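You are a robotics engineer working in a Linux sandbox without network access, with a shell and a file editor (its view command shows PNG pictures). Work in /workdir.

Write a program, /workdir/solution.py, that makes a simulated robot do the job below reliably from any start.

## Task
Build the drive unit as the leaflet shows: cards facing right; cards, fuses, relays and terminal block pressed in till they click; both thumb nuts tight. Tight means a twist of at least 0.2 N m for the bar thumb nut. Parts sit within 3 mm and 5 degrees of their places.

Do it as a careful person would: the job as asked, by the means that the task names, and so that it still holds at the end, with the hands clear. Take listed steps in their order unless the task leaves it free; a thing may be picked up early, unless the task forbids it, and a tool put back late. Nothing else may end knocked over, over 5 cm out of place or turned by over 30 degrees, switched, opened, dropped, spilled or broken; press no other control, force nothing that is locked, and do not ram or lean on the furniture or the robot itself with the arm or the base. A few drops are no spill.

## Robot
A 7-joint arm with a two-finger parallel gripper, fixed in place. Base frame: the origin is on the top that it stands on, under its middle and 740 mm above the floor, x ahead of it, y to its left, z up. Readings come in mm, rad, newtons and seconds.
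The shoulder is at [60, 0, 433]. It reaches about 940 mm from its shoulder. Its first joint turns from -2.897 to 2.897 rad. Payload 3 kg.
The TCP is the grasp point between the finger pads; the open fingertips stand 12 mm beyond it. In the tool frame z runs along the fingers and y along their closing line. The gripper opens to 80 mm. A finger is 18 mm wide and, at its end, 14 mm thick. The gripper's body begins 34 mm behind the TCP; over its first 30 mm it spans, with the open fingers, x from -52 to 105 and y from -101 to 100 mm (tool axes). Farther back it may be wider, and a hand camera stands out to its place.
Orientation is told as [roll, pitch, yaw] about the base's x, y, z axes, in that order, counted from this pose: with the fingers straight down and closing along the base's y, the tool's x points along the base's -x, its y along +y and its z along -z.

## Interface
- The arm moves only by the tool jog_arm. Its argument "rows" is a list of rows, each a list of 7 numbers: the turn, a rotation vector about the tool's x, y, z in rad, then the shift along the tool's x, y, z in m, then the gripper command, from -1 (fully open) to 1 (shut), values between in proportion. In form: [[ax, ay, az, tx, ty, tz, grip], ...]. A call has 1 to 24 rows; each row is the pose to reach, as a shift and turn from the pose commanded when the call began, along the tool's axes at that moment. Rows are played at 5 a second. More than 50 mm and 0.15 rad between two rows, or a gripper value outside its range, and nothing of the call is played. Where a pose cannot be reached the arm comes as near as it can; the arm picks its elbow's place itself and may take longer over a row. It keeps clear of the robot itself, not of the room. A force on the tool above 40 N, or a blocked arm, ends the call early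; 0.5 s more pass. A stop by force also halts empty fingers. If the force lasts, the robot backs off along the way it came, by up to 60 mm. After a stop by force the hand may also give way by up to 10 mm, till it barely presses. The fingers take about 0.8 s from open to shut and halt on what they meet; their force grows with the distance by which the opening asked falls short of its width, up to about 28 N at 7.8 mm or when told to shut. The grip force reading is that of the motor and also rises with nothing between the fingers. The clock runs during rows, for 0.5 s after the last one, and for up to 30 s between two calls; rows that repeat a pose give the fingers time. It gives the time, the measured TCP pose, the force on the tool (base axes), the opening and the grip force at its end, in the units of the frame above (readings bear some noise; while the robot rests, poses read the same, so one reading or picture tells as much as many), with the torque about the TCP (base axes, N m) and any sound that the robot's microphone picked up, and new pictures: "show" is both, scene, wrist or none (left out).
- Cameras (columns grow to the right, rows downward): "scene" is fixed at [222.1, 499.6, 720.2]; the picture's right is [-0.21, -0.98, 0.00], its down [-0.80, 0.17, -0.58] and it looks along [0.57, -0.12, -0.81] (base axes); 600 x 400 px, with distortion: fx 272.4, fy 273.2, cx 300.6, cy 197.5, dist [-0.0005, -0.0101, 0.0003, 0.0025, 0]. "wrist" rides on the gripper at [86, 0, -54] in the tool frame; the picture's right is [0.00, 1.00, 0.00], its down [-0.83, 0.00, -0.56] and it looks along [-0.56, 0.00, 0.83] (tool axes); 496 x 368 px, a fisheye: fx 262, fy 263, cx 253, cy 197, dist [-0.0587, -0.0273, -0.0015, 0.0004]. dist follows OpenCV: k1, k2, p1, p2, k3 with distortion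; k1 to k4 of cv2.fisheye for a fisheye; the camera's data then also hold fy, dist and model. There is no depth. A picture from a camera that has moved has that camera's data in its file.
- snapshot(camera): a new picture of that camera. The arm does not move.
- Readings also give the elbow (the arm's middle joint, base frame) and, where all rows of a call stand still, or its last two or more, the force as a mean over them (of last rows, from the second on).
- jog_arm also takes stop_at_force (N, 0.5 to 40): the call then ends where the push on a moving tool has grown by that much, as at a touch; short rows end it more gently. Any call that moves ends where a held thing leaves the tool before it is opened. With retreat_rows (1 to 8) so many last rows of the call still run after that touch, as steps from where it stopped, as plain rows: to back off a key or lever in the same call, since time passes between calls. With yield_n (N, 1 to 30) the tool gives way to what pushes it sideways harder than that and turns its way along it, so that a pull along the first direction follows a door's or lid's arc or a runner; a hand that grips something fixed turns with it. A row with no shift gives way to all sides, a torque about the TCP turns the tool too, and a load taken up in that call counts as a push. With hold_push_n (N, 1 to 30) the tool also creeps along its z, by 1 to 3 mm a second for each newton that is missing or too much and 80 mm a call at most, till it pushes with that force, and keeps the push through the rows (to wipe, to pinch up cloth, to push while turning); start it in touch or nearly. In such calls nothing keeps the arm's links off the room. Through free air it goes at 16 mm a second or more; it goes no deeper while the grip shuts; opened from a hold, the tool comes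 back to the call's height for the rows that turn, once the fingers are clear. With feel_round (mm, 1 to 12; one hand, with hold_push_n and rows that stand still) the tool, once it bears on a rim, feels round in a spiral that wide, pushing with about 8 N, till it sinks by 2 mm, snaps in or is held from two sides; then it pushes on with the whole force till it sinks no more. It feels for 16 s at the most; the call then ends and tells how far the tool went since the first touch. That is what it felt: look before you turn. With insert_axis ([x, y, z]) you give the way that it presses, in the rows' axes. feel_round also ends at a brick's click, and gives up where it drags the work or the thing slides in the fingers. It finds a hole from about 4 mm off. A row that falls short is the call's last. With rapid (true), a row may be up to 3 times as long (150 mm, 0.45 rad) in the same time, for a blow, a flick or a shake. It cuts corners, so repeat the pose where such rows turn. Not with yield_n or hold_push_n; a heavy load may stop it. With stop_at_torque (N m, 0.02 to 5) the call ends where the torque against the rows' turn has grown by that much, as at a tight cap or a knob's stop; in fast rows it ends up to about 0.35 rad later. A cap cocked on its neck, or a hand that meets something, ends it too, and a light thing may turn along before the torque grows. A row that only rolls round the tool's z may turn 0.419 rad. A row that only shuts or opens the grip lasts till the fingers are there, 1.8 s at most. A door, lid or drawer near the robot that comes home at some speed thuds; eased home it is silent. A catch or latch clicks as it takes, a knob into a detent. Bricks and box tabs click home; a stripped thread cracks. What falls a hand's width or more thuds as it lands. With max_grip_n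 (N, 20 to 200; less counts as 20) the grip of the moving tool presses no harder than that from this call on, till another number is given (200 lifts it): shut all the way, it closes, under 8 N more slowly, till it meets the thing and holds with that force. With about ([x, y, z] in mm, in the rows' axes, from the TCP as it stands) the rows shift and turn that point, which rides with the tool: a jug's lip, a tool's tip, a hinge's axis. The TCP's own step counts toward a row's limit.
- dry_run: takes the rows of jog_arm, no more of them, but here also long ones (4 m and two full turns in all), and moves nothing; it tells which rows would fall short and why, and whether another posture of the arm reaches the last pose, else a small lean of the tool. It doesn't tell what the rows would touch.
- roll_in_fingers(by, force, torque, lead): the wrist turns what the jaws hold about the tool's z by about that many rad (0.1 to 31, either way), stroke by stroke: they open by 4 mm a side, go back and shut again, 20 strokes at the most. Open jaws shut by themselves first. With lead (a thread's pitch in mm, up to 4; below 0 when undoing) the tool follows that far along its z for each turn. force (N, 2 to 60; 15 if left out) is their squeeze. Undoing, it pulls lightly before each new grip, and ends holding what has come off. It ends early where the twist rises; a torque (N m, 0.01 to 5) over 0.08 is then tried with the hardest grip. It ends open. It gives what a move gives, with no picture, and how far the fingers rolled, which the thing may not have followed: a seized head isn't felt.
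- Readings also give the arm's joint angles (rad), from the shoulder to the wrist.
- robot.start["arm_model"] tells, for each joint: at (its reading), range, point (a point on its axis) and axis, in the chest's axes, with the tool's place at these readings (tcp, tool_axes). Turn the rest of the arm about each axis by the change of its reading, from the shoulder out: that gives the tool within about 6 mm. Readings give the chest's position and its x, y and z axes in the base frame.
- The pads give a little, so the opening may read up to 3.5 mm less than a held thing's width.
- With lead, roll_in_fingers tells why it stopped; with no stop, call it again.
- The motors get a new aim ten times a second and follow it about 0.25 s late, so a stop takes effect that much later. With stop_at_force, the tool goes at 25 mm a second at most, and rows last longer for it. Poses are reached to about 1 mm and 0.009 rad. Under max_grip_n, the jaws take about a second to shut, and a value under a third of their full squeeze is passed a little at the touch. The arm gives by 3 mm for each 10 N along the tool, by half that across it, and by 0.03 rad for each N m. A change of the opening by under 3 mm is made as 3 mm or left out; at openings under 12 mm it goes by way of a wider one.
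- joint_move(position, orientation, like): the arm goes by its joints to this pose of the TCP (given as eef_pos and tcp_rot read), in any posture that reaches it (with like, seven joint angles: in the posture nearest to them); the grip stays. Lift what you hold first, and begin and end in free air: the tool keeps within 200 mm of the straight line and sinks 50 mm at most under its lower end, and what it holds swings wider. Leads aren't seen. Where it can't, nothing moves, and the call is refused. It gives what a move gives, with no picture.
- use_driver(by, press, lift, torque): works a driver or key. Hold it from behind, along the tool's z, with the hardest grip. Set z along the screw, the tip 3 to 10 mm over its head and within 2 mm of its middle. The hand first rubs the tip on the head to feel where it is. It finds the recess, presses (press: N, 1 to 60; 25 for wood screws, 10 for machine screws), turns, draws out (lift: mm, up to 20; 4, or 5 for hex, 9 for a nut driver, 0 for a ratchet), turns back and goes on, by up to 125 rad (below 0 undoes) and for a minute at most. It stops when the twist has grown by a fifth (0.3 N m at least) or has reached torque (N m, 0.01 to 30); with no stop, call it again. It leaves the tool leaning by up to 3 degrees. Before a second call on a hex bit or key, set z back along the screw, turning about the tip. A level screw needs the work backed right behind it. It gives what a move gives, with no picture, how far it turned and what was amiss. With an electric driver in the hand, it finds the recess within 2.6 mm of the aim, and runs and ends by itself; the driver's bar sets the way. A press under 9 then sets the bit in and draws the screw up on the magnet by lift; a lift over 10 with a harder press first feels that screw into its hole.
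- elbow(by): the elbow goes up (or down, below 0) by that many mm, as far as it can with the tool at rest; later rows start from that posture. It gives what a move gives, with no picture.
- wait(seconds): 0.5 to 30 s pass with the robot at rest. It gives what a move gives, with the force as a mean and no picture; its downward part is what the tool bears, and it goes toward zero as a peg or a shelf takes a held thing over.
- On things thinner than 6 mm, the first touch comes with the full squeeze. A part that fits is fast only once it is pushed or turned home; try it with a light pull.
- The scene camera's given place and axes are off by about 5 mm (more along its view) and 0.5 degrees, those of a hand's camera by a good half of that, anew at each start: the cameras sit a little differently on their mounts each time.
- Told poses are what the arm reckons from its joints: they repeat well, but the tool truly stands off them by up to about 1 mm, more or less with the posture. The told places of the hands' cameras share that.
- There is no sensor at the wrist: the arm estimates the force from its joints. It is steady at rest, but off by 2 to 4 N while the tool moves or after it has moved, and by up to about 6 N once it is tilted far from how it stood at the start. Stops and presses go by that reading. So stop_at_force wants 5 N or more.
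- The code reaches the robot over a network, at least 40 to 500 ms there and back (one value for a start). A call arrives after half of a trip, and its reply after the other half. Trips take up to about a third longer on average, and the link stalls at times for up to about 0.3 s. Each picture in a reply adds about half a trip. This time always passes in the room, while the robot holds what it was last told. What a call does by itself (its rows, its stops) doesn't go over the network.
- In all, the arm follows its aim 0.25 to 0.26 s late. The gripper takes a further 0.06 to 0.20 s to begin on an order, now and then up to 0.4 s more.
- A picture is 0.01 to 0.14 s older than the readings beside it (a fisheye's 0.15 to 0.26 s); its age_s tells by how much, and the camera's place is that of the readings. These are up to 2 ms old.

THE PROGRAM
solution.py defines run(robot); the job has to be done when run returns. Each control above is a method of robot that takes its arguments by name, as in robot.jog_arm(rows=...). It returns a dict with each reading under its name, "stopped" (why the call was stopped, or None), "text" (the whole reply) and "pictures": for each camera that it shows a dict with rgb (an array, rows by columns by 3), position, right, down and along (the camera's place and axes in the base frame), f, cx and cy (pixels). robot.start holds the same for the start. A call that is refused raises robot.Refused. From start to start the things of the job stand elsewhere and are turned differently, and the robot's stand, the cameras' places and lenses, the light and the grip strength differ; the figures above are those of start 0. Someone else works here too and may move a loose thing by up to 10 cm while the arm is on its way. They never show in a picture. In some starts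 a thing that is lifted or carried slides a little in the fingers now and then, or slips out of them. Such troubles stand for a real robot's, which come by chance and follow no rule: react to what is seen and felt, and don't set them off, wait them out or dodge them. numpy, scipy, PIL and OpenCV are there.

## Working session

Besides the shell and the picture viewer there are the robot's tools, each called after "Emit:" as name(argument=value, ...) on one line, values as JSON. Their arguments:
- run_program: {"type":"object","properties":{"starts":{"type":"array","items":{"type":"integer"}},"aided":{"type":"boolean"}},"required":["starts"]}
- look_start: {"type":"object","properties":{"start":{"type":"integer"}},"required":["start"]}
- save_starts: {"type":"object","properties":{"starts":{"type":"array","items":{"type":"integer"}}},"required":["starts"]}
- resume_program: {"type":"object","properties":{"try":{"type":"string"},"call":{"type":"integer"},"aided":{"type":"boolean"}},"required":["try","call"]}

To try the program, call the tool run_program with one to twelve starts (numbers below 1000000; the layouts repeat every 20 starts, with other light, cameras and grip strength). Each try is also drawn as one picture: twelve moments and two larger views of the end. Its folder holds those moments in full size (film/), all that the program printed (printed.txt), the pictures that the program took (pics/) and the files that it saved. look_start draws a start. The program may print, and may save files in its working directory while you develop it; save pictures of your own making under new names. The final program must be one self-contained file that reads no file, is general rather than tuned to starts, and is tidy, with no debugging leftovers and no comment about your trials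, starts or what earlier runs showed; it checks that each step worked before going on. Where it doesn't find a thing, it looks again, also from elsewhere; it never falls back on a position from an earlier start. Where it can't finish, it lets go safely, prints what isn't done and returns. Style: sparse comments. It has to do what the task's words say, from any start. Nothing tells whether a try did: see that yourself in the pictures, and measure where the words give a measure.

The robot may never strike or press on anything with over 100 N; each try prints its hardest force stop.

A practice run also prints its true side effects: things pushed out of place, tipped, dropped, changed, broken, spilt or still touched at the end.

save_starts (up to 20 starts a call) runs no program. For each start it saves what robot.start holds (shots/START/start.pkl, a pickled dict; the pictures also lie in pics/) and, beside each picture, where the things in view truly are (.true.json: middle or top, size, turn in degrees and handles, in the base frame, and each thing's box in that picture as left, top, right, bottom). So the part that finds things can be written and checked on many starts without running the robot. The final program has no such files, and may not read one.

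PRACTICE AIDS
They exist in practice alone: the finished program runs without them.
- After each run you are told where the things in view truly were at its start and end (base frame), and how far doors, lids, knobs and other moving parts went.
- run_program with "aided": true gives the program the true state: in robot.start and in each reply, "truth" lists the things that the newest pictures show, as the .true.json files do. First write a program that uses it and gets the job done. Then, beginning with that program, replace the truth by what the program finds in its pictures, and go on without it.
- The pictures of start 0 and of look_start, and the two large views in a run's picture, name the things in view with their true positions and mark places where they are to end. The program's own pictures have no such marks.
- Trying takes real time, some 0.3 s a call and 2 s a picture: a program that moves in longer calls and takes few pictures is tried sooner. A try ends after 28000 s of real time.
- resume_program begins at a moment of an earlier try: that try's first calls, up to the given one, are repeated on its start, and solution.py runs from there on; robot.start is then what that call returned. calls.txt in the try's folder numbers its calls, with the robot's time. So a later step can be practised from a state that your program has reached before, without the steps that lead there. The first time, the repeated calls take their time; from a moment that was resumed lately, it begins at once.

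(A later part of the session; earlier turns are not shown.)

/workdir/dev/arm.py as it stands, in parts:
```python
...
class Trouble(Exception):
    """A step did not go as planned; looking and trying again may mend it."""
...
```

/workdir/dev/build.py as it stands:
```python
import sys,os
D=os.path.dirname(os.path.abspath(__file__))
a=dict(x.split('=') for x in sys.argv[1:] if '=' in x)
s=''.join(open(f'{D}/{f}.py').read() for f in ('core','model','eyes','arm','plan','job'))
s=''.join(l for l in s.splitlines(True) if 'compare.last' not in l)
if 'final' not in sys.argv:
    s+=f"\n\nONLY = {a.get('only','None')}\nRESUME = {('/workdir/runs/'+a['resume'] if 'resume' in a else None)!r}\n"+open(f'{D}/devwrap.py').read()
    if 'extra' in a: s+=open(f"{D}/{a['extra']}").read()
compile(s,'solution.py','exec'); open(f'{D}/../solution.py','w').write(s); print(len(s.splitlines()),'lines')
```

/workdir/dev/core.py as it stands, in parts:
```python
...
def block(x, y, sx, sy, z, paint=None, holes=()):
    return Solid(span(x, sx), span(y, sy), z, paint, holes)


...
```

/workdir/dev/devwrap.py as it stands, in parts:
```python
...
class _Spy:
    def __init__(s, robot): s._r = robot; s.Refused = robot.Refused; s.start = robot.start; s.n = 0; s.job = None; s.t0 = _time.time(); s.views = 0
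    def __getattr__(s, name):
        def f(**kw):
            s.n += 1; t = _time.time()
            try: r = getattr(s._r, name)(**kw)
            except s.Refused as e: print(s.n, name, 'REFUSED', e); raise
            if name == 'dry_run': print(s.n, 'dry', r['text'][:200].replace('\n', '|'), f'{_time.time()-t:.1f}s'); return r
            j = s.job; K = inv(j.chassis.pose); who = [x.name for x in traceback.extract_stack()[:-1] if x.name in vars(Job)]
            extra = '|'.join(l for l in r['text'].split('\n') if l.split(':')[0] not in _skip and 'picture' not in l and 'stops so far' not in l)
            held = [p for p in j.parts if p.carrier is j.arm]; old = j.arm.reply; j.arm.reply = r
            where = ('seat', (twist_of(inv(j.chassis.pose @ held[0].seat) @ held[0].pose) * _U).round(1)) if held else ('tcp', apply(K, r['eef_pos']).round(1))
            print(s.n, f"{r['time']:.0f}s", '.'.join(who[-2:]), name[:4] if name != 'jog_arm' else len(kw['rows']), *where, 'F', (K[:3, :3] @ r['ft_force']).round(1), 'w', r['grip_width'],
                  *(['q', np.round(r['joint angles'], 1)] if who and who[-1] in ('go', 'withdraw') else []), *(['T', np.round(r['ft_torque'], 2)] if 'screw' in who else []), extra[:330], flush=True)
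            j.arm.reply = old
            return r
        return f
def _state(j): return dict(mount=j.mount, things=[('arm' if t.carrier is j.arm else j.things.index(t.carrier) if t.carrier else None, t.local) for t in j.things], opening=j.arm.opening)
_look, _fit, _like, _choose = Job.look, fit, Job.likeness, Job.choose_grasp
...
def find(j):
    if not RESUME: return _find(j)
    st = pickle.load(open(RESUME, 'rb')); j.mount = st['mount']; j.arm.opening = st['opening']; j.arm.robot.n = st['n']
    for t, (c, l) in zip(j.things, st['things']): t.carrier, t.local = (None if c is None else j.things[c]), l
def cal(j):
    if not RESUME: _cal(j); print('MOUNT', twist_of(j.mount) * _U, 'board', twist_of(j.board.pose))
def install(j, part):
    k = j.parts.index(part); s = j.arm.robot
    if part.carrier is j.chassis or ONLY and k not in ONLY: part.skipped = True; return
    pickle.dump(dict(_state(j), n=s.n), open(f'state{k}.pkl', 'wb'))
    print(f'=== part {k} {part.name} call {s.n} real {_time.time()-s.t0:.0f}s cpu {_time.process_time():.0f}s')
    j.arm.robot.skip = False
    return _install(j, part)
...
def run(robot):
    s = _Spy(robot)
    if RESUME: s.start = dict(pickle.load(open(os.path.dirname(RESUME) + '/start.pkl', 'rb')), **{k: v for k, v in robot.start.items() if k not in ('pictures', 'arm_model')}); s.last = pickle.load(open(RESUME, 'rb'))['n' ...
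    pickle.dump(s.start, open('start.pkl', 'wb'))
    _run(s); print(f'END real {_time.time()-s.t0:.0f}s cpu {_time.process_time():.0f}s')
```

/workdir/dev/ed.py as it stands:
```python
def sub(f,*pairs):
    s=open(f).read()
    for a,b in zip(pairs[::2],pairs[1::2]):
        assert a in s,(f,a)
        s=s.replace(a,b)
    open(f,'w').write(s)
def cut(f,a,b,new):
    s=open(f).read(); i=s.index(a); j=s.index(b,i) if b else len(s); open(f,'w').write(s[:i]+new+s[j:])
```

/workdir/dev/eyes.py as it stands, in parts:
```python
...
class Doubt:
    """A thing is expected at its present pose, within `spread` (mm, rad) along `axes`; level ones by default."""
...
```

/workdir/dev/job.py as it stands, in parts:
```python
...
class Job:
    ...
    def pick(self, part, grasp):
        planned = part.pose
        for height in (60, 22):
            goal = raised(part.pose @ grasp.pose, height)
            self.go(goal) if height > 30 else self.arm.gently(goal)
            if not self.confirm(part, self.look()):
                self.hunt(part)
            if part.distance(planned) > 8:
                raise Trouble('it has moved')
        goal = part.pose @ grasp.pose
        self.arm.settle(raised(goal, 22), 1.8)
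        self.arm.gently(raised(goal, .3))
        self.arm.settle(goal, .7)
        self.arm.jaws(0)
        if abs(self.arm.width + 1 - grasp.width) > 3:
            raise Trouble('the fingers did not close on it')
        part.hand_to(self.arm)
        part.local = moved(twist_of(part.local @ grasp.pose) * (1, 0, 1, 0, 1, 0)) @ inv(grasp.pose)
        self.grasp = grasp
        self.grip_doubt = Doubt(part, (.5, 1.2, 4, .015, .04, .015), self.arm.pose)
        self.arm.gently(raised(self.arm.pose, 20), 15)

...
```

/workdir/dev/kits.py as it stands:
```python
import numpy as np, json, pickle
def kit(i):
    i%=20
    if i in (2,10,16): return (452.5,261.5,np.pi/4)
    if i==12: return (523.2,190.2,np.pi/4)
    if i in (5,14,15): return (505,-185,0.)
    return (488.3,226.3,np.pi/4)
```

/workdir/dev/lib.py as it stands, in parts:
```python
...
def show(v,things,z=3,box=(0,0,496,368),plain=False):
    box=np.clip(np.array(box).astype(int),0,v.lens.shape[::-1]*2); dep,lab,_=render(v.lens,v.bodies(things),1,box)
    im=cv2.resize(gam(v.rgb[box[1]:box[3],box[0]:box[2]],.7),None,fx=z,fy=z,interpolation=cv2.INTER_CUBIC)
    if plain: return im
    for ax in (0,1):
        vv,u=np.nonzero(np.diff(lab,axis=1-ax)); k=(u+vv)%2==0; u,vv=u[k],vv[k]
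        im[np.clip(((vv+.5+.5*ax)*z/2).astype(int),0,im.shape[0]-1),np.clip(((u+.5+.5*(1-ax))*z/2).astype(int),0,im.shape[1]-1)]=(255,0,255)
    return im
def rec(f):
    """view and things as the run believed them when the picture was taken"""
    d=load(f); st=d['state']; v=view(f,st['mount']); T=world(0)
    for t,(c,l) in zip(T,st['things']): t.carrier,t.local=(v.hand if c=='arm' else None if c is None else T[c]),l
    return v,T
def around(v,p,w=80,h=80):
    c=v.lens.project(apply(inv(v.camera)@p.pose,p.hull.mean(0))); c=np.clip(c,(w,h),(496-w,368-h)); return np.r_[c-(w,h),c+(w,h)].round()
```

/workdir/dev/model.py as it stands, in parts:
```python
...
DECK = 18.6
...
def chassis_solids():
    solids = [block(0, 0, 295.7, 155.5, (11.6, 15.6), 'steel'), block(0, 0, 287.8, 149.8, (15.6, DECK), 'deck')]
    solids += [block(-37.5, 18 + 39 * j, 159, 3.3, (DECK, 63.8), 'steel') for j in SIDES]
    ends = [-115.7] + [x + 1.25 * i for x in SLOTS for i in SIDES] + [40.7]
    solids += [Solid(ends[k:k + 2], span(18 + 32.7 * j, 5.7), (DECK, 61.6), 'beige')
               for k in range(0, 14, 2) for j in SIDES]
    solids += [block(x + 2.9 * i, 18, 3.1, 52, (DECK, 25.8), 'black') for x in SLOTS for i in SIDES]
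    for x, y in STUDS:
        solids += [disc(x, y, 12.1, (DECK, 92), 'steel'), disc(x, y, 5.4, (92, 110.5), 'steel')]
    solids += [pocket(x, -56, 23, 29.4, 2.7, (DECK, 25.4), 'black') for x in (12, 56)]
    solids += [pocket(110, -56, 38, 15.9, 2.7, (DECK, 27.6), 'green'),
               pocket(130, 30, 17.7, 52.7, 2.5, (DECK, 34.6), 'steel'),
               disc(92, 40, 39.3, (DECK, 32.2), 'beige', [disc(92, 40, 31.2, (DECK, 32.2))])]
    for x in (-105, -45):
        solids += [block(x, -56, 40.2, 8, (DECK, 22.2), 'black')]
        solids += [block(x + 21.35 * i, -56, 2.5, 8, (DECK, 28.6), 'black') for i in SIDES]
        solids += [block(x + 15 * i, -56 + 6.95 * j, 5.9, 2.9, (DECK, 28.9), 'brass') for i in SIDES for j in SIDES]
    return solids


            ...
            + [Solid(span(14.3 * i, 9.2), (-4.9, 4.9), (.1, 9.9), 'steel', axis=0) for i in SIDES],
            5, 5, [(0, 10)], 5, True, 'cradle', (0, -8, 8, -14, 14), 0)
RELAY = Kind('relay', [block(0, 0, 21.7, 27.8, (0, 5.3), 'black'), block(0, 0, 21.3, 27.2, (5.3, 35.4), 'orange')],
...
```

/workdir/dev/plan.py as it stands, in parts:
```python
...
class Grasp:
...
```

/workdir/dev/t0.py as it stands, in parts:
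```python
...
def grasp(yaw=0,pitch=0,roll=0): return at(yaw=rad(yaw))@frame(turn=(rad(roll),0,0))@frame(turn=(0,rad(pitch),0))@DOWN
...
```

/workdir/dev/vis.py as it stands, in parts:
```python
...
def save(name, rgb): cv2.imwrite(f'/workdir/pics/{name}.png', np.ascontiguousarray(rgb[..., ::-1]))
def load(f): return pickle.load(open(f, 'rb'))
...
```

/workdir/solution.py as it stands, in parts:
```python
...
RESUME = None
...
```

```bash
cd /workdir/runs; sed -n 1,200p 015_start0/printed.txt | cut -c1-170 | sed -n 18,105p
```

```text
=== part 0 fuse call 11 real 23s cpu 7s
12 32s fetch.choose_grasp 1 tcp [-99.4   0.4 165.5] F [ 0.4 -1.1  0.1] w 19.8 
13 dry every row is in reach 0.1s
   grasp (array([-0.,  8.,  5.]), array([ 0.6, -1. , 11.9]), 10)
14 36s pick.go 16 tcp [ 200.  -109.1   87. ] F [ 0.2 -0.2  1.1] w 19.8 q [ 0.6  1.1 -0.3  1.3  0.4  1.  -0.6] 
15 37s look.look 1 tcp [ 200.1 -108.8   87.2] F [ 0.1 -0.1  1.3] w 19.8 
   fit fuse [-0.4 -0.  -0.  -0.   0.   7.1] 0.1s
   like fuse [ 1.38 58.76]
16 39s fetch.pick 4 tcp [ 200.6 -107.7   49.9] F [0.8 0.5 3.4] w 19.8 
17 40s look.look 1 tcp [ 200.5 -107.7   49.9] F [0.5 0.3 3.6] w 19.8 
   fit fuse [-0.1  0.2 -0.  -0.   0.1 -0.6] 0.1s
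   like fuse [ 1.13 55.12]
18 42s fetch.pick 3 tcp [ 200.5 -107.8   28.1] F [ 0.1 -2.8 -0. ] w 19.8 
19 43s fetch.pick 1 tcp [ 200.3 -108.8   27.8] F [-0.6 -4.7 -0.6] w 9.0 
20 44s fetch.pick 3 seat [304.3 -51.2  13.2   2.3   1.2   9.5] F [0.1 1.4 0.1] w 9.0 
21 48s align.go 15 seat [-0.5  0.6 32.6  2.3  1.2 -0.5] F [-0.1  0.6  0.6] w 9.0 q [ 0.6  0.6 -0.2  2.5  0.7  0.3 -1.1] 
22 49s insert.align 2 seat [ 0.5 -0.5 17.3  2.3  1.2 -0.5] F [ 1.3 -0.1  0.9] w 9.0 
23 50s look.look 1 seat [ 0.6 -0.3 17.4  2.3  1.2  1.5] F [ 1.3 -0.1  1. ] w 9.0 
   fit chassis [ 0.2  0.6  0.6  0.6 -4.6  3.1] fuse [-0.7  0.5  0.9  0.  21.5 -3.3] 0.5s
24 51s insert.align 1 seat [ 0.2 -0.1  8.5 -5.   3.3 -5.4] F [ 2.  -0.   1.1] w 9.0 
25 52s look.look 1 seat [-0.2 -0.1  8.5 -5.   3.3 -5.4] F [ 1.8 -0.   1.1] w 9.0 
   fit chassis [ 0.1  0.   0.1 -1.2 -0.6  1. ] fuse [-0.7  0.4  1.3 -0.  27.7  2.1] 0.5s
26 53s insert.align 1 seat [-0.2 -0.4  7.9  2.2  3.1  7.7] F [ 3.  -0.4  1.6] w 9.0 
27 54s insert.align 1 seat [-0.2 -0.1  7.9 -3.8  0.   0. ] F [ 2.7 -0.3  0.6] w 9.0 
28 55s insert.lower 1 seat [ 0.1 -0.6  6.2 -3.7  0.   1. ] F [ 1.5 -0.2  1.6] w 9.0 
29 56s insert.lower 1 seat [ 0.1 -0.6  6.2 -3.7  0.   1. ] F [-2.  -0.2  7. ] w 9.0 
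30 57s insert.lower 1 seat [ 0.1 -0.6  6.  -2.7 -3.   1. ] F [-4.1  0.5 12.7] w 9.0 
31 57s insert.lower 1 seat [-0.1 -0.5  5.2 -2.7 -3.   1. ] F [-5.4  1.2 16.4] w 9.0 
32 58s insert.lower 1 seat [-0.2 -0.3  4.5 -2.7 -3.   1. ] F [-6.1  1.5 18.7] w 8.8 
33 59s insert.lower 1 seat [-0.4 -0.5  2.5 -3.7 -2.   3. ] F [-5.1  2.  17.9] w 9.0 
34 60s insert.lower 1 seat [-0.4 -0.5  2.4 -3.7  0.   5. ] F [-6.9  2.7 24.2] w 9.0 
35 61s insert.lower 1 seat [-0.1 -0.3  1.8 -3.7  0.   5. ] F [-6.6  3.2 25.8] w 9.0 
36 62s insert.lower 1 seat [-0.1 -0.3  1.7 -3.7  0.   4. ] F [-8.2  4.1 30.6] w 9.0 
37 62s insert.lower 1 seat [-0.1 -0.3  1.7 -4.7  0.   3.1] F [-8.8  4.6 33.1] w 9.0 
38 63s insert.lower 1 seat [-0.  -0.3  1.7 -6.7 -2.   3.2] F [-1.7 -1.4  9.1] w 9.0 
fuse: it did not go home
39 64s install.recover 1 seat [ 0.  -0.2  1.7 -4.7 -2.   3.1] F [-1.4 -1.4  8.5] w 9.0 
40 66s install.recover 4 seat [ 0.2  0.4 30.2 -1.8  0.   0.9] F [ 0.8 -1.3 -1.3] w 9.0 
41 67s align.go 3 seat [ 0.3  0.5 33.2  3.2  2.1  0.6] F [1.6 1.1 0.9] w 8.8 q [ 0.5  0.6 -0.1  2.5  0.7  0.3 -1.1] 
42 68s insert.align 2 seat [ 0.3 -0.9 16.9 -2.7 -4.   0.9] F [-0.4  0.7  1. ] w 8.8 
43 69s look.look 1 seat [ 0.3 -0.8 17.  -1.7 -4.   0.9] F [-0.2  0.6  1. ] w 8.8 
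   fit chassis [ 0.3  0.1  0.2  0.8 -0.7 -0.6] fuse [  0.8   0.1   2.3   0.  -70.6  -8.3] 1.0s
44 71s insert.align 1 seat [-0.3 -0.3  7.7 -1.9 -0.6 -2.8] F [ 1.4 -0.7  1.8] w 8.8 
45 72s look.look 1 seat [-0.2 -0.1  7.7 -1.9 -0.6 -2.8] F [ 1.5 -0.8  1.3] w 8.8 
   fit chassis [-0.4  0.1 -0.1  0.4  1.3  0.8] fuse [  0.8   0.3   2.2  -0.  -66.3  -7.1] 0.3s
46 73s insert.lower 1 seat [-0.3 -0.3  6.2  0.6  6.4 -0.8] F [ 1.8 -1.8  1.4] w 8.8 
47 74s insert.lower 1 seat [ 0.2 -0.5  4.5  0.6  6.4  0.2] F [ 2.8 -1.4  3.7] w 8.8 
48 74s insert.lower 1 seat [ 0.5 -0.5  3.7  0.6  6.4  2.2] F [ 1.3 -1.   7.1] w 8.8 
49 75s insert.lower 1 seat [ 0.5 -0.5  3.4  0.6  6.4  0.2] F [-0.5 -0.1 13.1] w 8.8 
50 76s insert.lower 1 seat [ 0.5 -0.5  3.4  0.6  4.4  0.2] F [-1.6  0.6 16.7] w 8.8 
51 77s insert.lower 1 seat [ 0.5 -0.5  3.4  0.6  4.4  0.2] F [-3.5  1.3 22.7] w 8.8 
52 78s insert.lower 1 seat [ 0.5 -0.6  3.3 -0.3  2.4  2.3] F [-4.7  1.8 25.5] w 8.8 
53 78s insert.lower 1 seat [ 0.6 -0.6  3.2 -0.3 -0.6  2.3] F [-7.1  2.7 32.2] w 8.8 
54 79s insert.lower 1 seat [ 0.6 -0.6  3.2 -0.3 -0.6  2.3] F [-8.   3.1 35.5] w 8.8 
55 80s insert.lower 1 seat [ 0.6 -0.6  3.3 -2.2 -0.6  2.6] F [-0.4 -1.3  8.4] w 8.8 
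fuse: it did not go home
56 81s install.recover 1 seat [ 0.6 -0.6  3.4 -2.3  0.4  2.6] F [-0.1 -1.6  7.7] w 8.8 
57 83s install.recover 3 seat [ 0.   0.8 31.5  0.6  4.4  0.2] F [ 0.8 -0.4 -0.6] w 8.8 
58 84s align.go 3 seat [-0.3 -0.4 32.9  0.7  1.4  2.2] F [ 0.1 -1.6  0.3] w 8.8 q [ 0.6  0.6 -0.3  2.4  0.6  0.4 -1. ] 
59 85s insert.align 2 seat [ 0.3 -0.6 16.5  3.8 -5.5 -0.3] F [1.3 0.3 0.5] w 8.8 
60 86s look.look 1 seat [ 0.5 -0.6 16.8  3.8 -5.5 -0.3] F [1.4 0.3 0.6] w 8.8 
   fit chassis [ 0.2 -0.5 -0.1  0.2 -0.4 -0.4] fuse [-0.5  0.6 -2.3 -0.  30.2  3.5] 0.7s
61 88s insert.align 1 seat [-0.1  0.3  8.3 -3.3  2.3 -3.5] F [ 0.1 -1.3 -0.2] w 8.8 
62 88s look.look 1 seat [-0.   0.5  8.4 -3.3  2.3 -3.5] F [ 0.2 -1.3  0.1] w 8.8 
   fit chassis [-0.1  0.4  0.1 -1.4 -0.   0.2] fuse [-0.6  1.  -2.3  0.  32.2 -2. ] 0.5s
63 90s insert.align 1 seat [-0.   0.4  8.2 -1.7  4.3 -9.2] F [ 0.3 -1.4  0.1] w 8.8 
64 91s insert.lower 1 seat [ 0.2  0.5  5.9 -1.7  3.2 -1.2] F [ 0.2  0.2 -0.4] w 8.8 
65 91s insert.lower 1 seat [ 0.1  0.5  4.  -1.7  3.2 -1.2] F [ 1.3  0.3 -0.2] w 8.8 
66 92s insert.lower 1 seat [ 0.4 -0.   2.4  3.4 -2.7  0.6] F [2.1 2.8 0.9] w 8.8 
67 93s insert.lower 1 seat [-0.1  0.1  1.1  3.3 -1.7 -1.4] F [1.9 3.7 3.6] w 8.8 
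68 94s insert.lower 1 seat [-0.2  0.1 -0.8  3.3 -1.7 -1.4] F [1.4 3.3 5.2] w 8.8 
69 95s insert.lower 1 seat [-0.1  0.2 -2.   1.4 -1.7  1.7] F [-0.3  5.1  8.3] w 8.8 
70 95s insert.lower 1 seat [-0.1  0.3 -2.   3.4 -1.7  1.6] F [-2.5  7.2 12.1] w 8.8 
71 96s insert.lower 1 seat [-0.   0.2 -2.   3.4 -1.7  3.6] F [-3.6  8.1 17.8] w 8.8 
72 97s insert.lower 1 seat [-0.   0.2 -2.   3.4 -1.7  3.6] F [-4.6  8.7 20.9] w 8.8 
73 98s insert.lower 1 seat [-0.   0.2 -2.1  3.4 -1.7  2.6] F [-6.   9.8 26.4] w 8.8 
74 99s insert.lower 1 seat [ 0.   0.1 -2.1  3.4 -1.7  2.6] F [-6.8 10.5 30.1] w 8.8 
75 99s insert.lower 1 seat [ 0.1  0.1 -2.2  0.4 -3.7  2.7] F [-7.  10.  34.5] w 8.8 
76 100s insert.lower 1 seat [ 0.   0.2 -2.1  2.4 -4.7  2.6] F [0.5 4.7 4.6] w 9.2 
fuse: it did not go home
77 101s install.recover 1 seat [ 0.   0.2 -2.1  1.5 -6.7  2.6] F [0.2 4.8 5.2] w 9.2 
78 103s install.recover 3 seat [ 0.3  0.1 26.3 -2.7  2.2  0.9] F [1.3 0.5 0.1] w 9.2 
79 104s align.go 3 seat [-0.2 -0.2 33.3 -3.7 -0.8 -1.1] F [0.9 1.6 0.9] w 9.2 q [ 0.5  0.6 -0.1  2.5  0.7  0.3 -1.1] 
80 105s insert.align 2 seat [ 0.5 -0.4 16.7  1.4 -6.7 -1.4] F [-0.4 -0.4 -0.1] w 9.2 
81 106s look.look 1 seat [ 0.6 -0.1 16.9  1.4 -6.7 -1.4] F [-0.6 -0.4 -0.2] w 9.2 
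   fit chassis [ 0.2  0.   0.   1.3 -1.2 -0.5] fuse [-0.6  1.2 -2.4  0.  38.5  2.6] 0.9s
82 108s insert.align 1 seat [-0.1  0.6  7.9  1.   0.9  4.7] F [ 0.5 -0.4 -0.3] w 9.2 
83 109s look.look 1 seat [-0.2  0.1  7.9  0.   0.8  3.7] F [ 0.4 -0.1 -0.6] w 9.2 
```

```bash
cd /workdir/runs; cut -c1-190 015_start2/printed.txt | sed -n 18,75p;  grep -A40 "=== part 0" 012_start0/printed.txt | cut -c1-170
```

```text
=== part 0 fuse call 11 real 23s cpu 8s
12 33s fetch.choose_grasp 1 tcp [-99.5   1.5 168.8] F [-1.1  0.3  1.6] w 20.0 
13 dry every row is in reach 0.2s
   grasp (array([-0.,  8.,  5.]), array([ 0.6, -1. , 11.9]), 10)
14 37s pick.go 16 tcp [ 201.3 -107.9   88.3] F [-1.8 -0.9  0.5] w 20.0 q [ 0.8  1.1 -0.4  1.4  0.5  0.9 -0.6] 
15 38s look.look 1 tcp [ 201.4 -107.6   88.7] F [-1.7 -0.7  0.6] w 20.0 
   fit fuse [-0.3  0.1 -0.   0.  -0.   7.5] 0.1s
   like fuse [ 1.28 58.82]
16 40s fetch.pick 4 tcp [ 199.4 -107.3   49.4] F [-1.2 -1.5  2.1] w 20.0 
17 41s look.look 1 tcp [ 199.5 -107.2   49.6] F [-1.3 -1.6  2.3] w 20.0 
   fit fuse [-0.1  0.4  0.   0.  -0.2  2. ] 0.1s
   like fuse [ 0.81 54.8 ]
18 43s fetch.pick 3 tcp [ 200.3 -107.5   28.5] F [-1.2 -1.8  1.4] w 20.0 
19 44s fetch.pick 1 tcp [ 200.3 -107.7   28.5] F [-1.2 -1.8  1.3] w 9.1 
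20 45s fetch.pick 3 seat [305.5 -50.6  -6.1   2.5  -1.7  12.6] F [0.6 0.  3.5] w 9.0 stopped in row 2: the force on the tool changed by as much as was asked; the commanded pose now lies on t
fuse: the hand touched something
21 46s install.recover 1 seat [305.5 -50.6  -6.1   2.5  -1.7  12.6] F [0.7 0.1 3.6] w 9.0 
22 48s install.recover 4 seat [304.6 -51.1  22.6   2.5   2.3  10.6] F [-0.6 -0.6  1. ] w 9.0 
23 52s align.go 15 seat [-0.8 -0.4 32.   2.6 -3.7  3.6] F [ 0.  -0.8  2.2] w 9.0 q [ 0.7  0.6 -0.2  2.5  0.9  0.3 -1.1] 
24 53s insert.align 2 seat [ 0.8  0.1 16.9 -6.4 -4.8  4.4] F [-0.4 -1.2  1.2] w 9.0 
25 54s look.look 1 seat [ 0.7  0.1 17.  -6.4 -2.8  4.4] F [-0.3 -1.3  1.3] w 9.0 
   fit chassis [ 0.2  0.7  1.   0.4 -6.9  2.9] fuse [-0.6 -0.4  1.2  0.  18.2  4.6] 0.6s
26 56s insert.align 1 seat [ 0.1  0.5  8.3  6.3  4.5 -3.9] F [-0.7 -1.   1.3] w 9.0 
27 57s look.look 1 seat [ 0.   0.5  8.3  4.3  4.5 -3.7] F [-0.7 -0.8  1.3] w 9.0 
   fit chassis [ 0.1 -0.1 -0.  -1.4  0.8  0.4] fuse [  0.6  -0.7   0.6   0.  -43.5  -8. ] 0.6s
28 58s insert.align 1 seat [  0.8  -0.9   7.3   3.2 -40.1 -16.7] F [-0.5 -0.4  1.3] w 9.0 
29 59s insert.align 1 seat [  0.9  -0.5   7.5   1.2 -23.1  -7.5] F [-0.7 -0.3  1.1] w 9.0 
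30 60s insert.align 1 seat [  0.4   0.3   7.5   1.1 -13.1  -5.5] F [-0.6 -0.3  1. ] w 9.0 
31 61s insert.align 1 seat [ -0.1   0.    8.1   1.  -14.1  -7.5] F [-0.3 -0.1  0.8] w 9.0 
32 62s look.look 1 seat [ -0.    0.    8.1  -0.9 -14.2  -7.2] F [-0.4 -0.1  0.9] w 9.0 
   fit chassis [-0.2  0.1 -0.1  1.5 -0.1  0.6] fuse [  0.5  -0.7  -0.4   0.  -25.8  -9.5] 0.9s
33 64s insert.lower 1 seat [ 0.   0.   5.4 -1.5  2.7 -0.5] F [-0.5  0.1  0.9] w 9.0 
34 65s insert.lower 1 seat [ 0.1 -0.4  3.7 -2.5  2.7 -4.3] F [-0.8 -0.5  2.5] w 9.0 
35 66s insert.lower 1 seat [ 0.1 -0.2  2.8 -2.5  2.7 -4.3] F [-1.3  0.4  6.3] w 9.0 
36 67s insert.lower 1 seat [ 0.4 -0.6  2.2 -1.5  2.7 -2.5] F [-1.3  0.8  8.7] w 9.0 
37 68s insert.lower 1 seat [ 0.4 -0.5  0.4 -1.4  0.7 -2.5] F [0.7 0.6 9.7] w 9.0 
38 68s insert.lower 1 seat [ 0.4 -0.4  0.4 -3.4  1.7 -4.2] F [-3.4 -0.9 16.8] w 9.0 
39 69s insert.lower 1 seat [ 0.4 -0.4  0.4 -3.4  1.7 -4.2] F [-4.3 -0.5 19.8] w 9.0 
40 70s insert.lower 1 seat [ 0.4 -0.4  0.3 -3.4 -0.3 -4.2] F [-5.6  0.1 25.6] w 9.0 
41 71s insert.lower 1 seat [ 0.4 -0.4  0.3 -3.4 -2.3 -4.2] F [-6.8  0.4 29.2] w 9.0 
42 72s insert.lower 1 seat [ 0.4 -0.4  0.2 -3.4 -2.3 -4.2] F [-8.4  0.9 35.1] w 9.0 
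43 73s insert.lower 1 seat [ 0.5 -0.5  0.4 -3.4 -0.3 -2.2] F [ 1.7 -3.   3.9] w 9.0 
fuse: it did not go home
44 74s install.recover 1 seat [ 0.4 -0.4  0.4 -3.4 -0.3 -2.2] F [ 2.  -3.   3.5] w 9.0 
45 76s install.recover 4 seat [-0.4  0.3 29.  -1.5  2.7 -0.5] F [-0.1  0.   1.3] w 9.0 
46 77s align.go 3 seat [ 0.2 -0.6 33.5 -0.3 -2.3 -0.6] F [-0.1 -0.9  1.6] w 9.0 q [ 0.8  0.6 -0.3  2.5  0.8  0.3 -1.1] 
47 78s insert.align 2 seat [ 0.2  0.7 16.6 -0.3 -2.3  0.4] F [-0.4 -0.3  2. ] w 9.0 
48 79s look.look 1 seat [ 0.2  0.6 16.7 -0.3 -2.3  0.4] F [-0.4 -0.3  2.1] w 9.0 
   fit chassis [ 0.1  0.   0.1  1.3 -1.3 -0.5] fuse [-0.7 -0.7  0.9 -0.  21.5  4.5] 0.5s
49 81s insert.align 1 seat [ 0.4 -0.7  8.1  2.8  4.4  0.6] F [ 0.1 -0.2  1.8] w 9.0 
50 82s look.look 1 seat [ 0.3 -0.4  8.1  2.8  4.4  0.6] F [ 0.2 -0.1  1.7] w 9.0 
   fit chassis [-0.   0.1  0.1 -2.3  1.4  0.5] fuse [  0.7  -0.4   0.6   0.1 -46.9 -11.1] 0.9s
51 84s insert.align 1 seat [-0.3  0.1  7.5 -0.7 -4.4 -3.1] F [0.6 0.4 1.6] w 9.0 
52 85s look.look 1 seat [-0.1  0.2  7.4 -0.7 -4.4 -3.1] F [0.6 0.1 1.6] w 9.0 
   fit chassis [ 0.3 -0.1 -0.   1.4  0.3 -0. ] fuse [  0.6  -0.5   0.2  -0.  -16.6  -3.6] 0.7s
53 86s insert.align 1 seat [-0.3  0.6  8.  -2.  17.5  7.5] F [0.2 0.1 1.5] w 9.0 
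54 87s insert.align 1 seat [-0.3  0.2  8.  -2.  17.5  5.5] F [0.3 0.  1.5] w 9.0 
55 88s insert.lower 1 seat [ 0.5 -0.5  5.8 -1.8  8.5  4.5] F [-0.1  0.2  1. ] w 9.0 
=== part 0 fuse call 11 real 23s cpu 7s
12 32s fetch.choose_grasp 1 tcp [-99.2  -1.  165.5] F [ 1.8 -0.1  0.2] w 19.8 
13 dry every row is in reach 0.1s
   grasp (array([-0.,  8.,  5.]), array([ 0.6, -1. , 11.9]), 10)
14 36s pick.go 16 tcp [ 200.4 -107.5   86. ] F [0.1 0.3 0.2] w 19.8 q [ 0.6  1.1 -0.3  1.3  0.4  1.  -0.6] 
15 36s look.look 1 tcp [ 200.5 -107.5   86.4] F [ 0.4 -0.4 -0. ] w 19.8 
   fit fuse [-0.4 -0.1 -0.1  0.5  0.   7.5] 0.1s
   like fuse [ 1.29 58.76]
16 39s fetch.pick 4 tcp [ 200.2 -108.2   50.5] F [0.3 0.1 2.9] w 19.8 
17 40s look.look 1 tcp [ 200.  -108.1   50.4] F [0.3 0.1 2.8] w 19.8 
   fit fuse [ 0.3  0.5 -0.2 -0.7  0.3  5.4] 0.1s
   like fuse [ 1.14 55.23]
18 41s fetch.pick 1 tcp [ 201.2 -107.6   43.1] F [ 2.6 -0.1  2.7] w 19.8 
19 41s fetch.pick 1 tcp [ 199.7 -107.1   41.5] F [ 1.6 -3.1  1.2] w 19.8 
20 42s fetch.pick 1 tcp [ 201.5 -108.    42.7] F [-0.2 -1.6 -0.5] w 19.8 
21 43s fetch.pick 1 tcp [ 199.7 -107.4   42.3] F [ 0.1 -1.6  0.1] w 19.8 
22 44s fetch.pick 2 tcp [ 201.4 -107.7   28.1] F [-0.4  0.6  1.1] w 19.8 
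23 45s fetch.pick 1 tcp [ 200.6 -107.8   28.4] F [0.6 0.6 1.6] w 19.8 
24 46s fetch.pick 1 tcp [ 200.5 -107.4   27.1] F [1.1 0.3 0.9] w 19.8 
25 47s fetch.pick 1 tcp [ 200.7 -107.4   27.3] F [1.2 0.2 0.9] w 19.8 
26 47s fetch.pick 1 tcp [ 200.6 -107.6   28.2] F [ 0.8 -0.2  0.8] w 19.8 
27 49s fetch.pick 1 tcp [ 200.2 -108.7   28. ] F [ 1.4 -2.7  0.6] w 9.2 
28 49s fetch.pick 1 tcp [ 200.2 -108.7   28. ] F [ 1.3 -2.9  0.6] w 9.2 
29 51s fetch.pick 3 seat [304.7 -50.4  12.4   3.1   0.3  18.3] F [0.8 1.6 0.2] w 9.0 
30 55s align.go 15 seat [ 0.4  0.2 32.6 -4.9  0.2 -0.1] F [-1.   0.4  0.1] w 9.0 q [ 0.6  0.6 -0.2  2.5  0.7  0.3 -1.1] 
31 56s insert.align 2 seat [ 0.  -0.3 16.2 -4.9  0.2  1.9] F [ 0.9 -0.2  0.8] w 9.0 
32 57s look.look 1 seat [ 0.1 -0.1 16.4 -4.9  0.2  1.9] F [ 1.  -0.4  0.5] w 9.0 
   fit chassis [ 0.2  0.8  0.7  0.5 -4.6  3.5] fuse [-1.3  0.5  1.3  3.9 16.2 -9.7] 0.7s
33 58s insert.align 1 seat [-0.3  1.   8.5  2.9 -3.9 -3.6] F [-0.5 -0.4  0.9] w 9.0 
34 59s insert.align 1 seat [ 0.4  0.1  7.6  2.9 -3.9 -3.6] F [-0.6  0.   1.5] w 9.0 
35 60s insert.align 1 seat [ 0.2 -1.2  7.6 -0.2  4.1  5.6] F [-0.1  0.4  1. ] w 9.0 
36 61s insert.align 1 seat [-0.3  0.   8.6 -1.2  4.1 -3.4] F [-0.3  0.6  0.9] w 9.0 
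37 61s look.look 1 seat [-0.3 -0.1  8.6 -1.2  4.1 -3.4] F [-0.4  0.4  0.8] w 9.0 
   fit chassis [-0.1  0.1 -0.1 -1.2  0.2  1. ] fuse [-0.7  0.4  0.7  3.2 15.2 -3.4] 0.5s
38 63s insert.align 1 seat [ 0.1  0.7  7.9 -0.7  2.9  1.9] F [-0.2  0.1  0.4] w 9.0 
39 64s insert.align 1 seat [-0.1  0.3  7.8  3.4 -5.   1.7] F [-0.6  0.9 -0.8] w 9.0 
40 64s insert.align 1 seat [ 0.5 -0.6  7.9  0.3  2.9  1.9] F [ 1.1  0.4 -1.2] w 9.0 
41 65s insert.align 1 seat [-0.9 -0.2  7.7  0.3  2.9  1.9] F [ 1.6 -0.1 -1.5] w 9.0 
42 66s insert.lower 1 seat [-0.8 -0.2  7.7  0.3  2.9  1.9] F [ 1.3  0.1 -1.6] w 9.0 
43 67s insert.lower 1 seat [ 0.1 -0.1  6.9  3.4 -4.  -6.3] F [ 1.9 -0.1 -0.8] w 9.0 
44 68s insert.lower 1 seat [ 0.4 -0.3  5.2 -8.6 -3.2  2.4] F [ 0.7 -3.4  1.4] w 9.0 
```

```bash
cd /workdir/runs; grep -A62 "=== part 0" 012_start0/printed.txt | tail -22| cut -c1-170; grep -n snap */printed.txt | cut -c1-200; ls 015_start0 015_start0/film
```

```text
45 68s insert.lower 1 seat [ 0.2 -0.4  5.   1.4  0.9  0.8] F [ 0.  -3.1  5.7] w 9.0 
46 69s insert.lower 1 seat [-0.1 -0.4  3.1  1.3  2.9 -0.2] F [ 1.3 -4.3  5.6] w 9.0 
47 70s insert.lower 1 seat [-0.1 -0.5  3.  -0.7  3.9 -1.1] F [-1.5 -4.9  9.5] w 9.0 
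48 71s insert.lower 1 seat [-0.1 -0.4  0.7 -0.7  1.9 -1.1] F [-0.7 -3.3 10. ] w 9.0 
49 72s insert.lower 1 seat [-0.1 -0.4  0.7 -0.7  1.9 -1.1] F [-1.4 -2.6 13.5] w 9.0 
50 72s insert.lower 1 seat [-0.1 -0.4  0.7 -0.7  0.9 -1.1] F [-3.1 -1.4 18.9] w 8.8 
51 73s insert.lower 1 seat [-0.1 -0.4  0.6 -0.7  0.9 -1.1] F [-3.9 -0.6 22.4] w 8.8 heard: snap
52 74s insert.lower 1 seat [-0.1 -0.3  0.6 -0.7  0.9 -1.1] F [ 1.1 -3.9  4.1] w 9.0 
53 76s insert.let_go 1 seat [-0.2 -0.3  0.4 -1.6  0.9 -1. ] F [ 2.  -0.9  1.1] w 15.9 
54 77s insert.let_go 3 tcp [-104.2  -56.5   59.9] F [ 1.5 -2.6 -0.6] w 15.9 
55 78s look.look 1 tcp [-104.2  -56.6   59.7] F [ 1.6 -2.6 -0.3] w 15.9 
   fit fuse [ -0.5   0.2   0.8   1.5 -32.9   7.2] 0.2s
   like fuse [ 1.05 54.79]
56 81s withdraw.go 10 tcp [ -0.3 -20.1 190.2] F [ 0.  -0.   0.1] w 15.9 q [ 0.9  0.3 -0.4  2.4  0.3  0.4 -0.6] 
57 82s withdraw.withdraw join tcp [ -0.2 -19.7 190.2] F [ 1.2 -1.1 -0.4] w 15.9 q [ 0.4  0.3  0.   2.4  0.   0.4 -0.3] 
=== part 2 relay call 57 real 71s cpu 10s
58 84s fetch.choose_grasp 1 tcp [ -0.3 -19.9 189.9] F [ 1.3 -0.8 -0.2] w 31.9 
59 dry every row is in reach 0.1s
   grasp (array([90.,  0.,  0.]), array([-0., -0., 36.]), 22)
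60 88s pick.go 16 tcp [194.5 -48.7 102.2] F [ 1.2  0.2 -0.8] w 31.9 q [ 0.3  0.9  0.3  1.6 -0.3  0.7 -1.6] 
61 89s look.look 1 tcp [194.5 -48.9 102.3] F [ 1.   0.3 -0.9] w 31.9 
   fit relay [ 0.1  1.  -0.4 18.9 -0.7 -3.2] 0.1s
008_start5/printed.txt:12:29   press [-103.9  -57.    36.4] F [-5.2  4.2 25.2] w 8.8 39.9 heard: snap
008_start5/printed.txt:25:64   press [-44.6 -56.9  35.8] F [0.5 4.5 9.8] w 8.8 40.0 heard: snap
008_start5/printed.txt:43:104   press [ 11.9 -56.1  59. ] F [-2.6  2.2 11.4] w 21.1 39.9 heard: snap
008_start5/printed.txt:56:138   press [ 56.3 -55.8  55.6] F [-3.1  1.9  9.6] w 21.2 40.3 heard: snap
008_start5/printed.txt:71:176   press [110.4 -56.1  43.4] F [-4.9  2.4 20.9] w 13.0 40.5 heard: snap
012_start0/printed.txt:65:51 73s insert.lower 1 seat [-0.1 -0.4  0.6 -0.7  0.9 -1.1] F [-3.9 -0.6 22.4] w 8.8 heard: snap
012_start0/printed.txt:116:92 122s insert.lower 1 seat [ 0.1  0.5  1.3 -1.6  3.   5.1] F [-0.2  2.   9.3] w 21.4 heard: snap
012_start0/printed.txt:181:147 182s insert.lower 1 seat [ 0.2 -0.1 -0.4  0.9 -0.3 -2. ] F [ 0.5  1.5 11.7] w 39.4 heard: snap
012_start0/printed.txt:321:256 299s insert.lower 1 seat [ 0.2 -0.3 -2.8  1.1  5.2  1.4] F [ 2.2 -0.8 15.7] w 39.4 heard: snap
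015_start0:
calls.txt
film
film.png
pics
printed.txt
solution.py
start.pkl
state0.pkl
v0003.pkl
v0005.pkl
v0007.pkl
v0009.pkl
v0011.pkl
v0015.pkl
v0017.pkl
v0023.pkl
v0025.pkl
v0043.pkl
v0045.pkl
v0060.pkl
v0062.pkl
v0081.pkl
v0083.pkl
v0101.pkl
v0103.pkl

015_start0/film:
00_0s.png
01_18s.png
02_29s.png
03_42s.png
04_53s.png
05_66s.png
06_83s.png
07_94s.png
08_105s.png
09_117s.png
10_131s.png
11_143s.png
```

```bash
cd /workdir/dev; export OMP_NUM_THREADS=1 OPENBLAS_NUM_THREADS=1; cat > q8.py <<'E'
from lib import *
import sys
ims=[]
for f in sys.argv[2:]:
    v,T=rec(f'../runs/{f}.pkl'); p=T[2+int(sys.argv[1])]; box=around(v,p,55,60)
    ims.append(np.vstack([show(v,T,4,box,True),show(v,T,4,box)]))
save('q8',np.hstack(ims))
E
python q8.py 0 015_start0/v0017 015_start0/v0025 015_start0/v0045 015_start0/v0083
```

```text
(no output)
```

View /workdir/pics/q8.png

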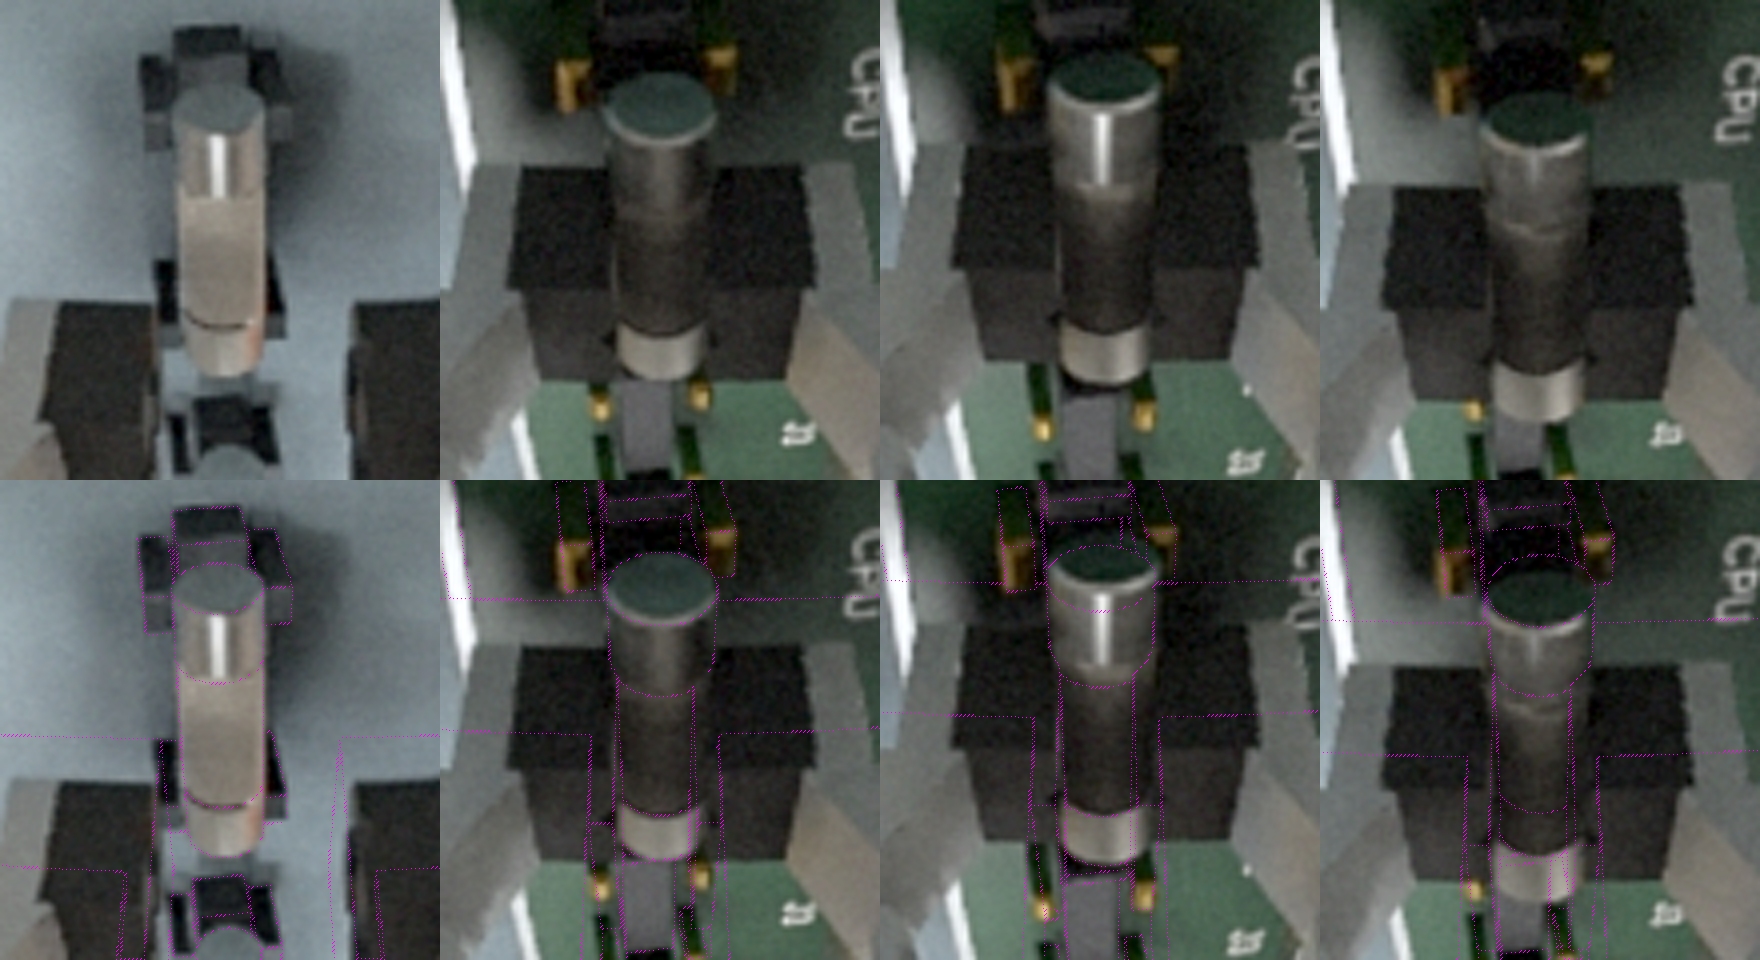

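```bash
cd /workdir/dev; cat > e.py <<'E'
from ed import *
sub('model.py',"5, 5, [(0, 10)], 5, True","5, 3, [(0, 10)], 5, True","block(x, -56, 40.2, 8, (DECK, 22.2), 'black')","block(x, -56, 40.2, 8, (DECK, 23.4), 'black')")
sub('job.py',"Doubt(part, (.5, 1.2, 4, .015, .04, .015), self.arm.pose)","Doubt(part, (.3, 1.2, 4, .01, .04 if part.kind.rest == 'holder' else .008, .01), self.arm.pose)")
sub('devwrap.py',"            j.arm.reply = old\n","            j.arm.reply = old; pickle.dump(dict(_state(j), n=s.n), s.log); s.log.flush()\n",
"s.views = 0","s.log = open('states.pkl', 'wb')",
"opening=j.arm.opening)","opening=j.arm.opening, grasp=j.grasp and (j.grasp.pose, j.grasp.width), doubt=j.grip_doubt and (j.things.index(j.grip_doubt.thing), j.grip_doubt.expected, j.grip_doubt.information))",
"    st = pickle.load(open(RESUME, 'rb')); j.mount","    st = _resumed(); j.mount",
"(None if c is None else j.things[c]), l\n","""(None if c is None else j.arm if c == 'arm' else j.things[c]), l
    if st['grasp']:
        j.grasp = Grasp(*st['grasp'], 0); j.grip_doubt = Doubt(j.things[st['doubt'][0]], np.ones(6)); j.grip_doubt.expected, j.grip_doubt.information = st['doubt'][1:]
    if 'experiment' in globals(): experiment(j); raise Trouble('experiment over')
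def _resumed():
    f = open(RESUME[0] + '/states.pkl', 'rb'); last = None
    with contextlib.suppress(EOFError):
        while True:
            st = pickle.load(f)
            if st['n'] > RESUME[1]: return dict(last if last['opening'] != st['opening'] else st, n=RESUME[1], opening=last['opening'])
            last = st
    return last
""",
"    pickle.dump(dict(_state(j), n=s.n), open(f'state{k}.pkl', 'wb'))\n","",
"open(os.path.dirname(RESUME) + '/start.pkl', 'rb')","open(RESUME[0] + '/start.pkl', 'rb')","s.last = pickle.load(open(RESUME, 'rb'))['n']","s.last = RESUME[1]")
sub('build.py',"""('/workdir/runs/'+a['resume'] if 'resume' in a else None)!r""","""(('/workdir/runs/'+a['resume'].split(':')[0], int(a['resume'].split(':')[1])) if 'resume' in a else None)!r""")
E
python e.py; sed -i 's/return dict(last if last\[.opening.\] != st\[.opening.\] else st, n=RESUME\[1\], opening=last\[.opening.\])/return dict(st, n=RESUME[1], opening=last["opening"])/' devwrap.py; grep -n "RESUME\[1\]" devwrap.py | cut -c1-150; python build.py
```

```text
52:            if st['n'] > RESUME[1]: return dict(st, n=RESUME[1], opening=last["opening"])
71:    if RESUME: s.start = dict(pickle.load(open(RESUME[0] + '/start.pkl', 'rb')), **{k: v for k, v in robot.start.items() if k not in ('pictures', '
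1201 lines
```

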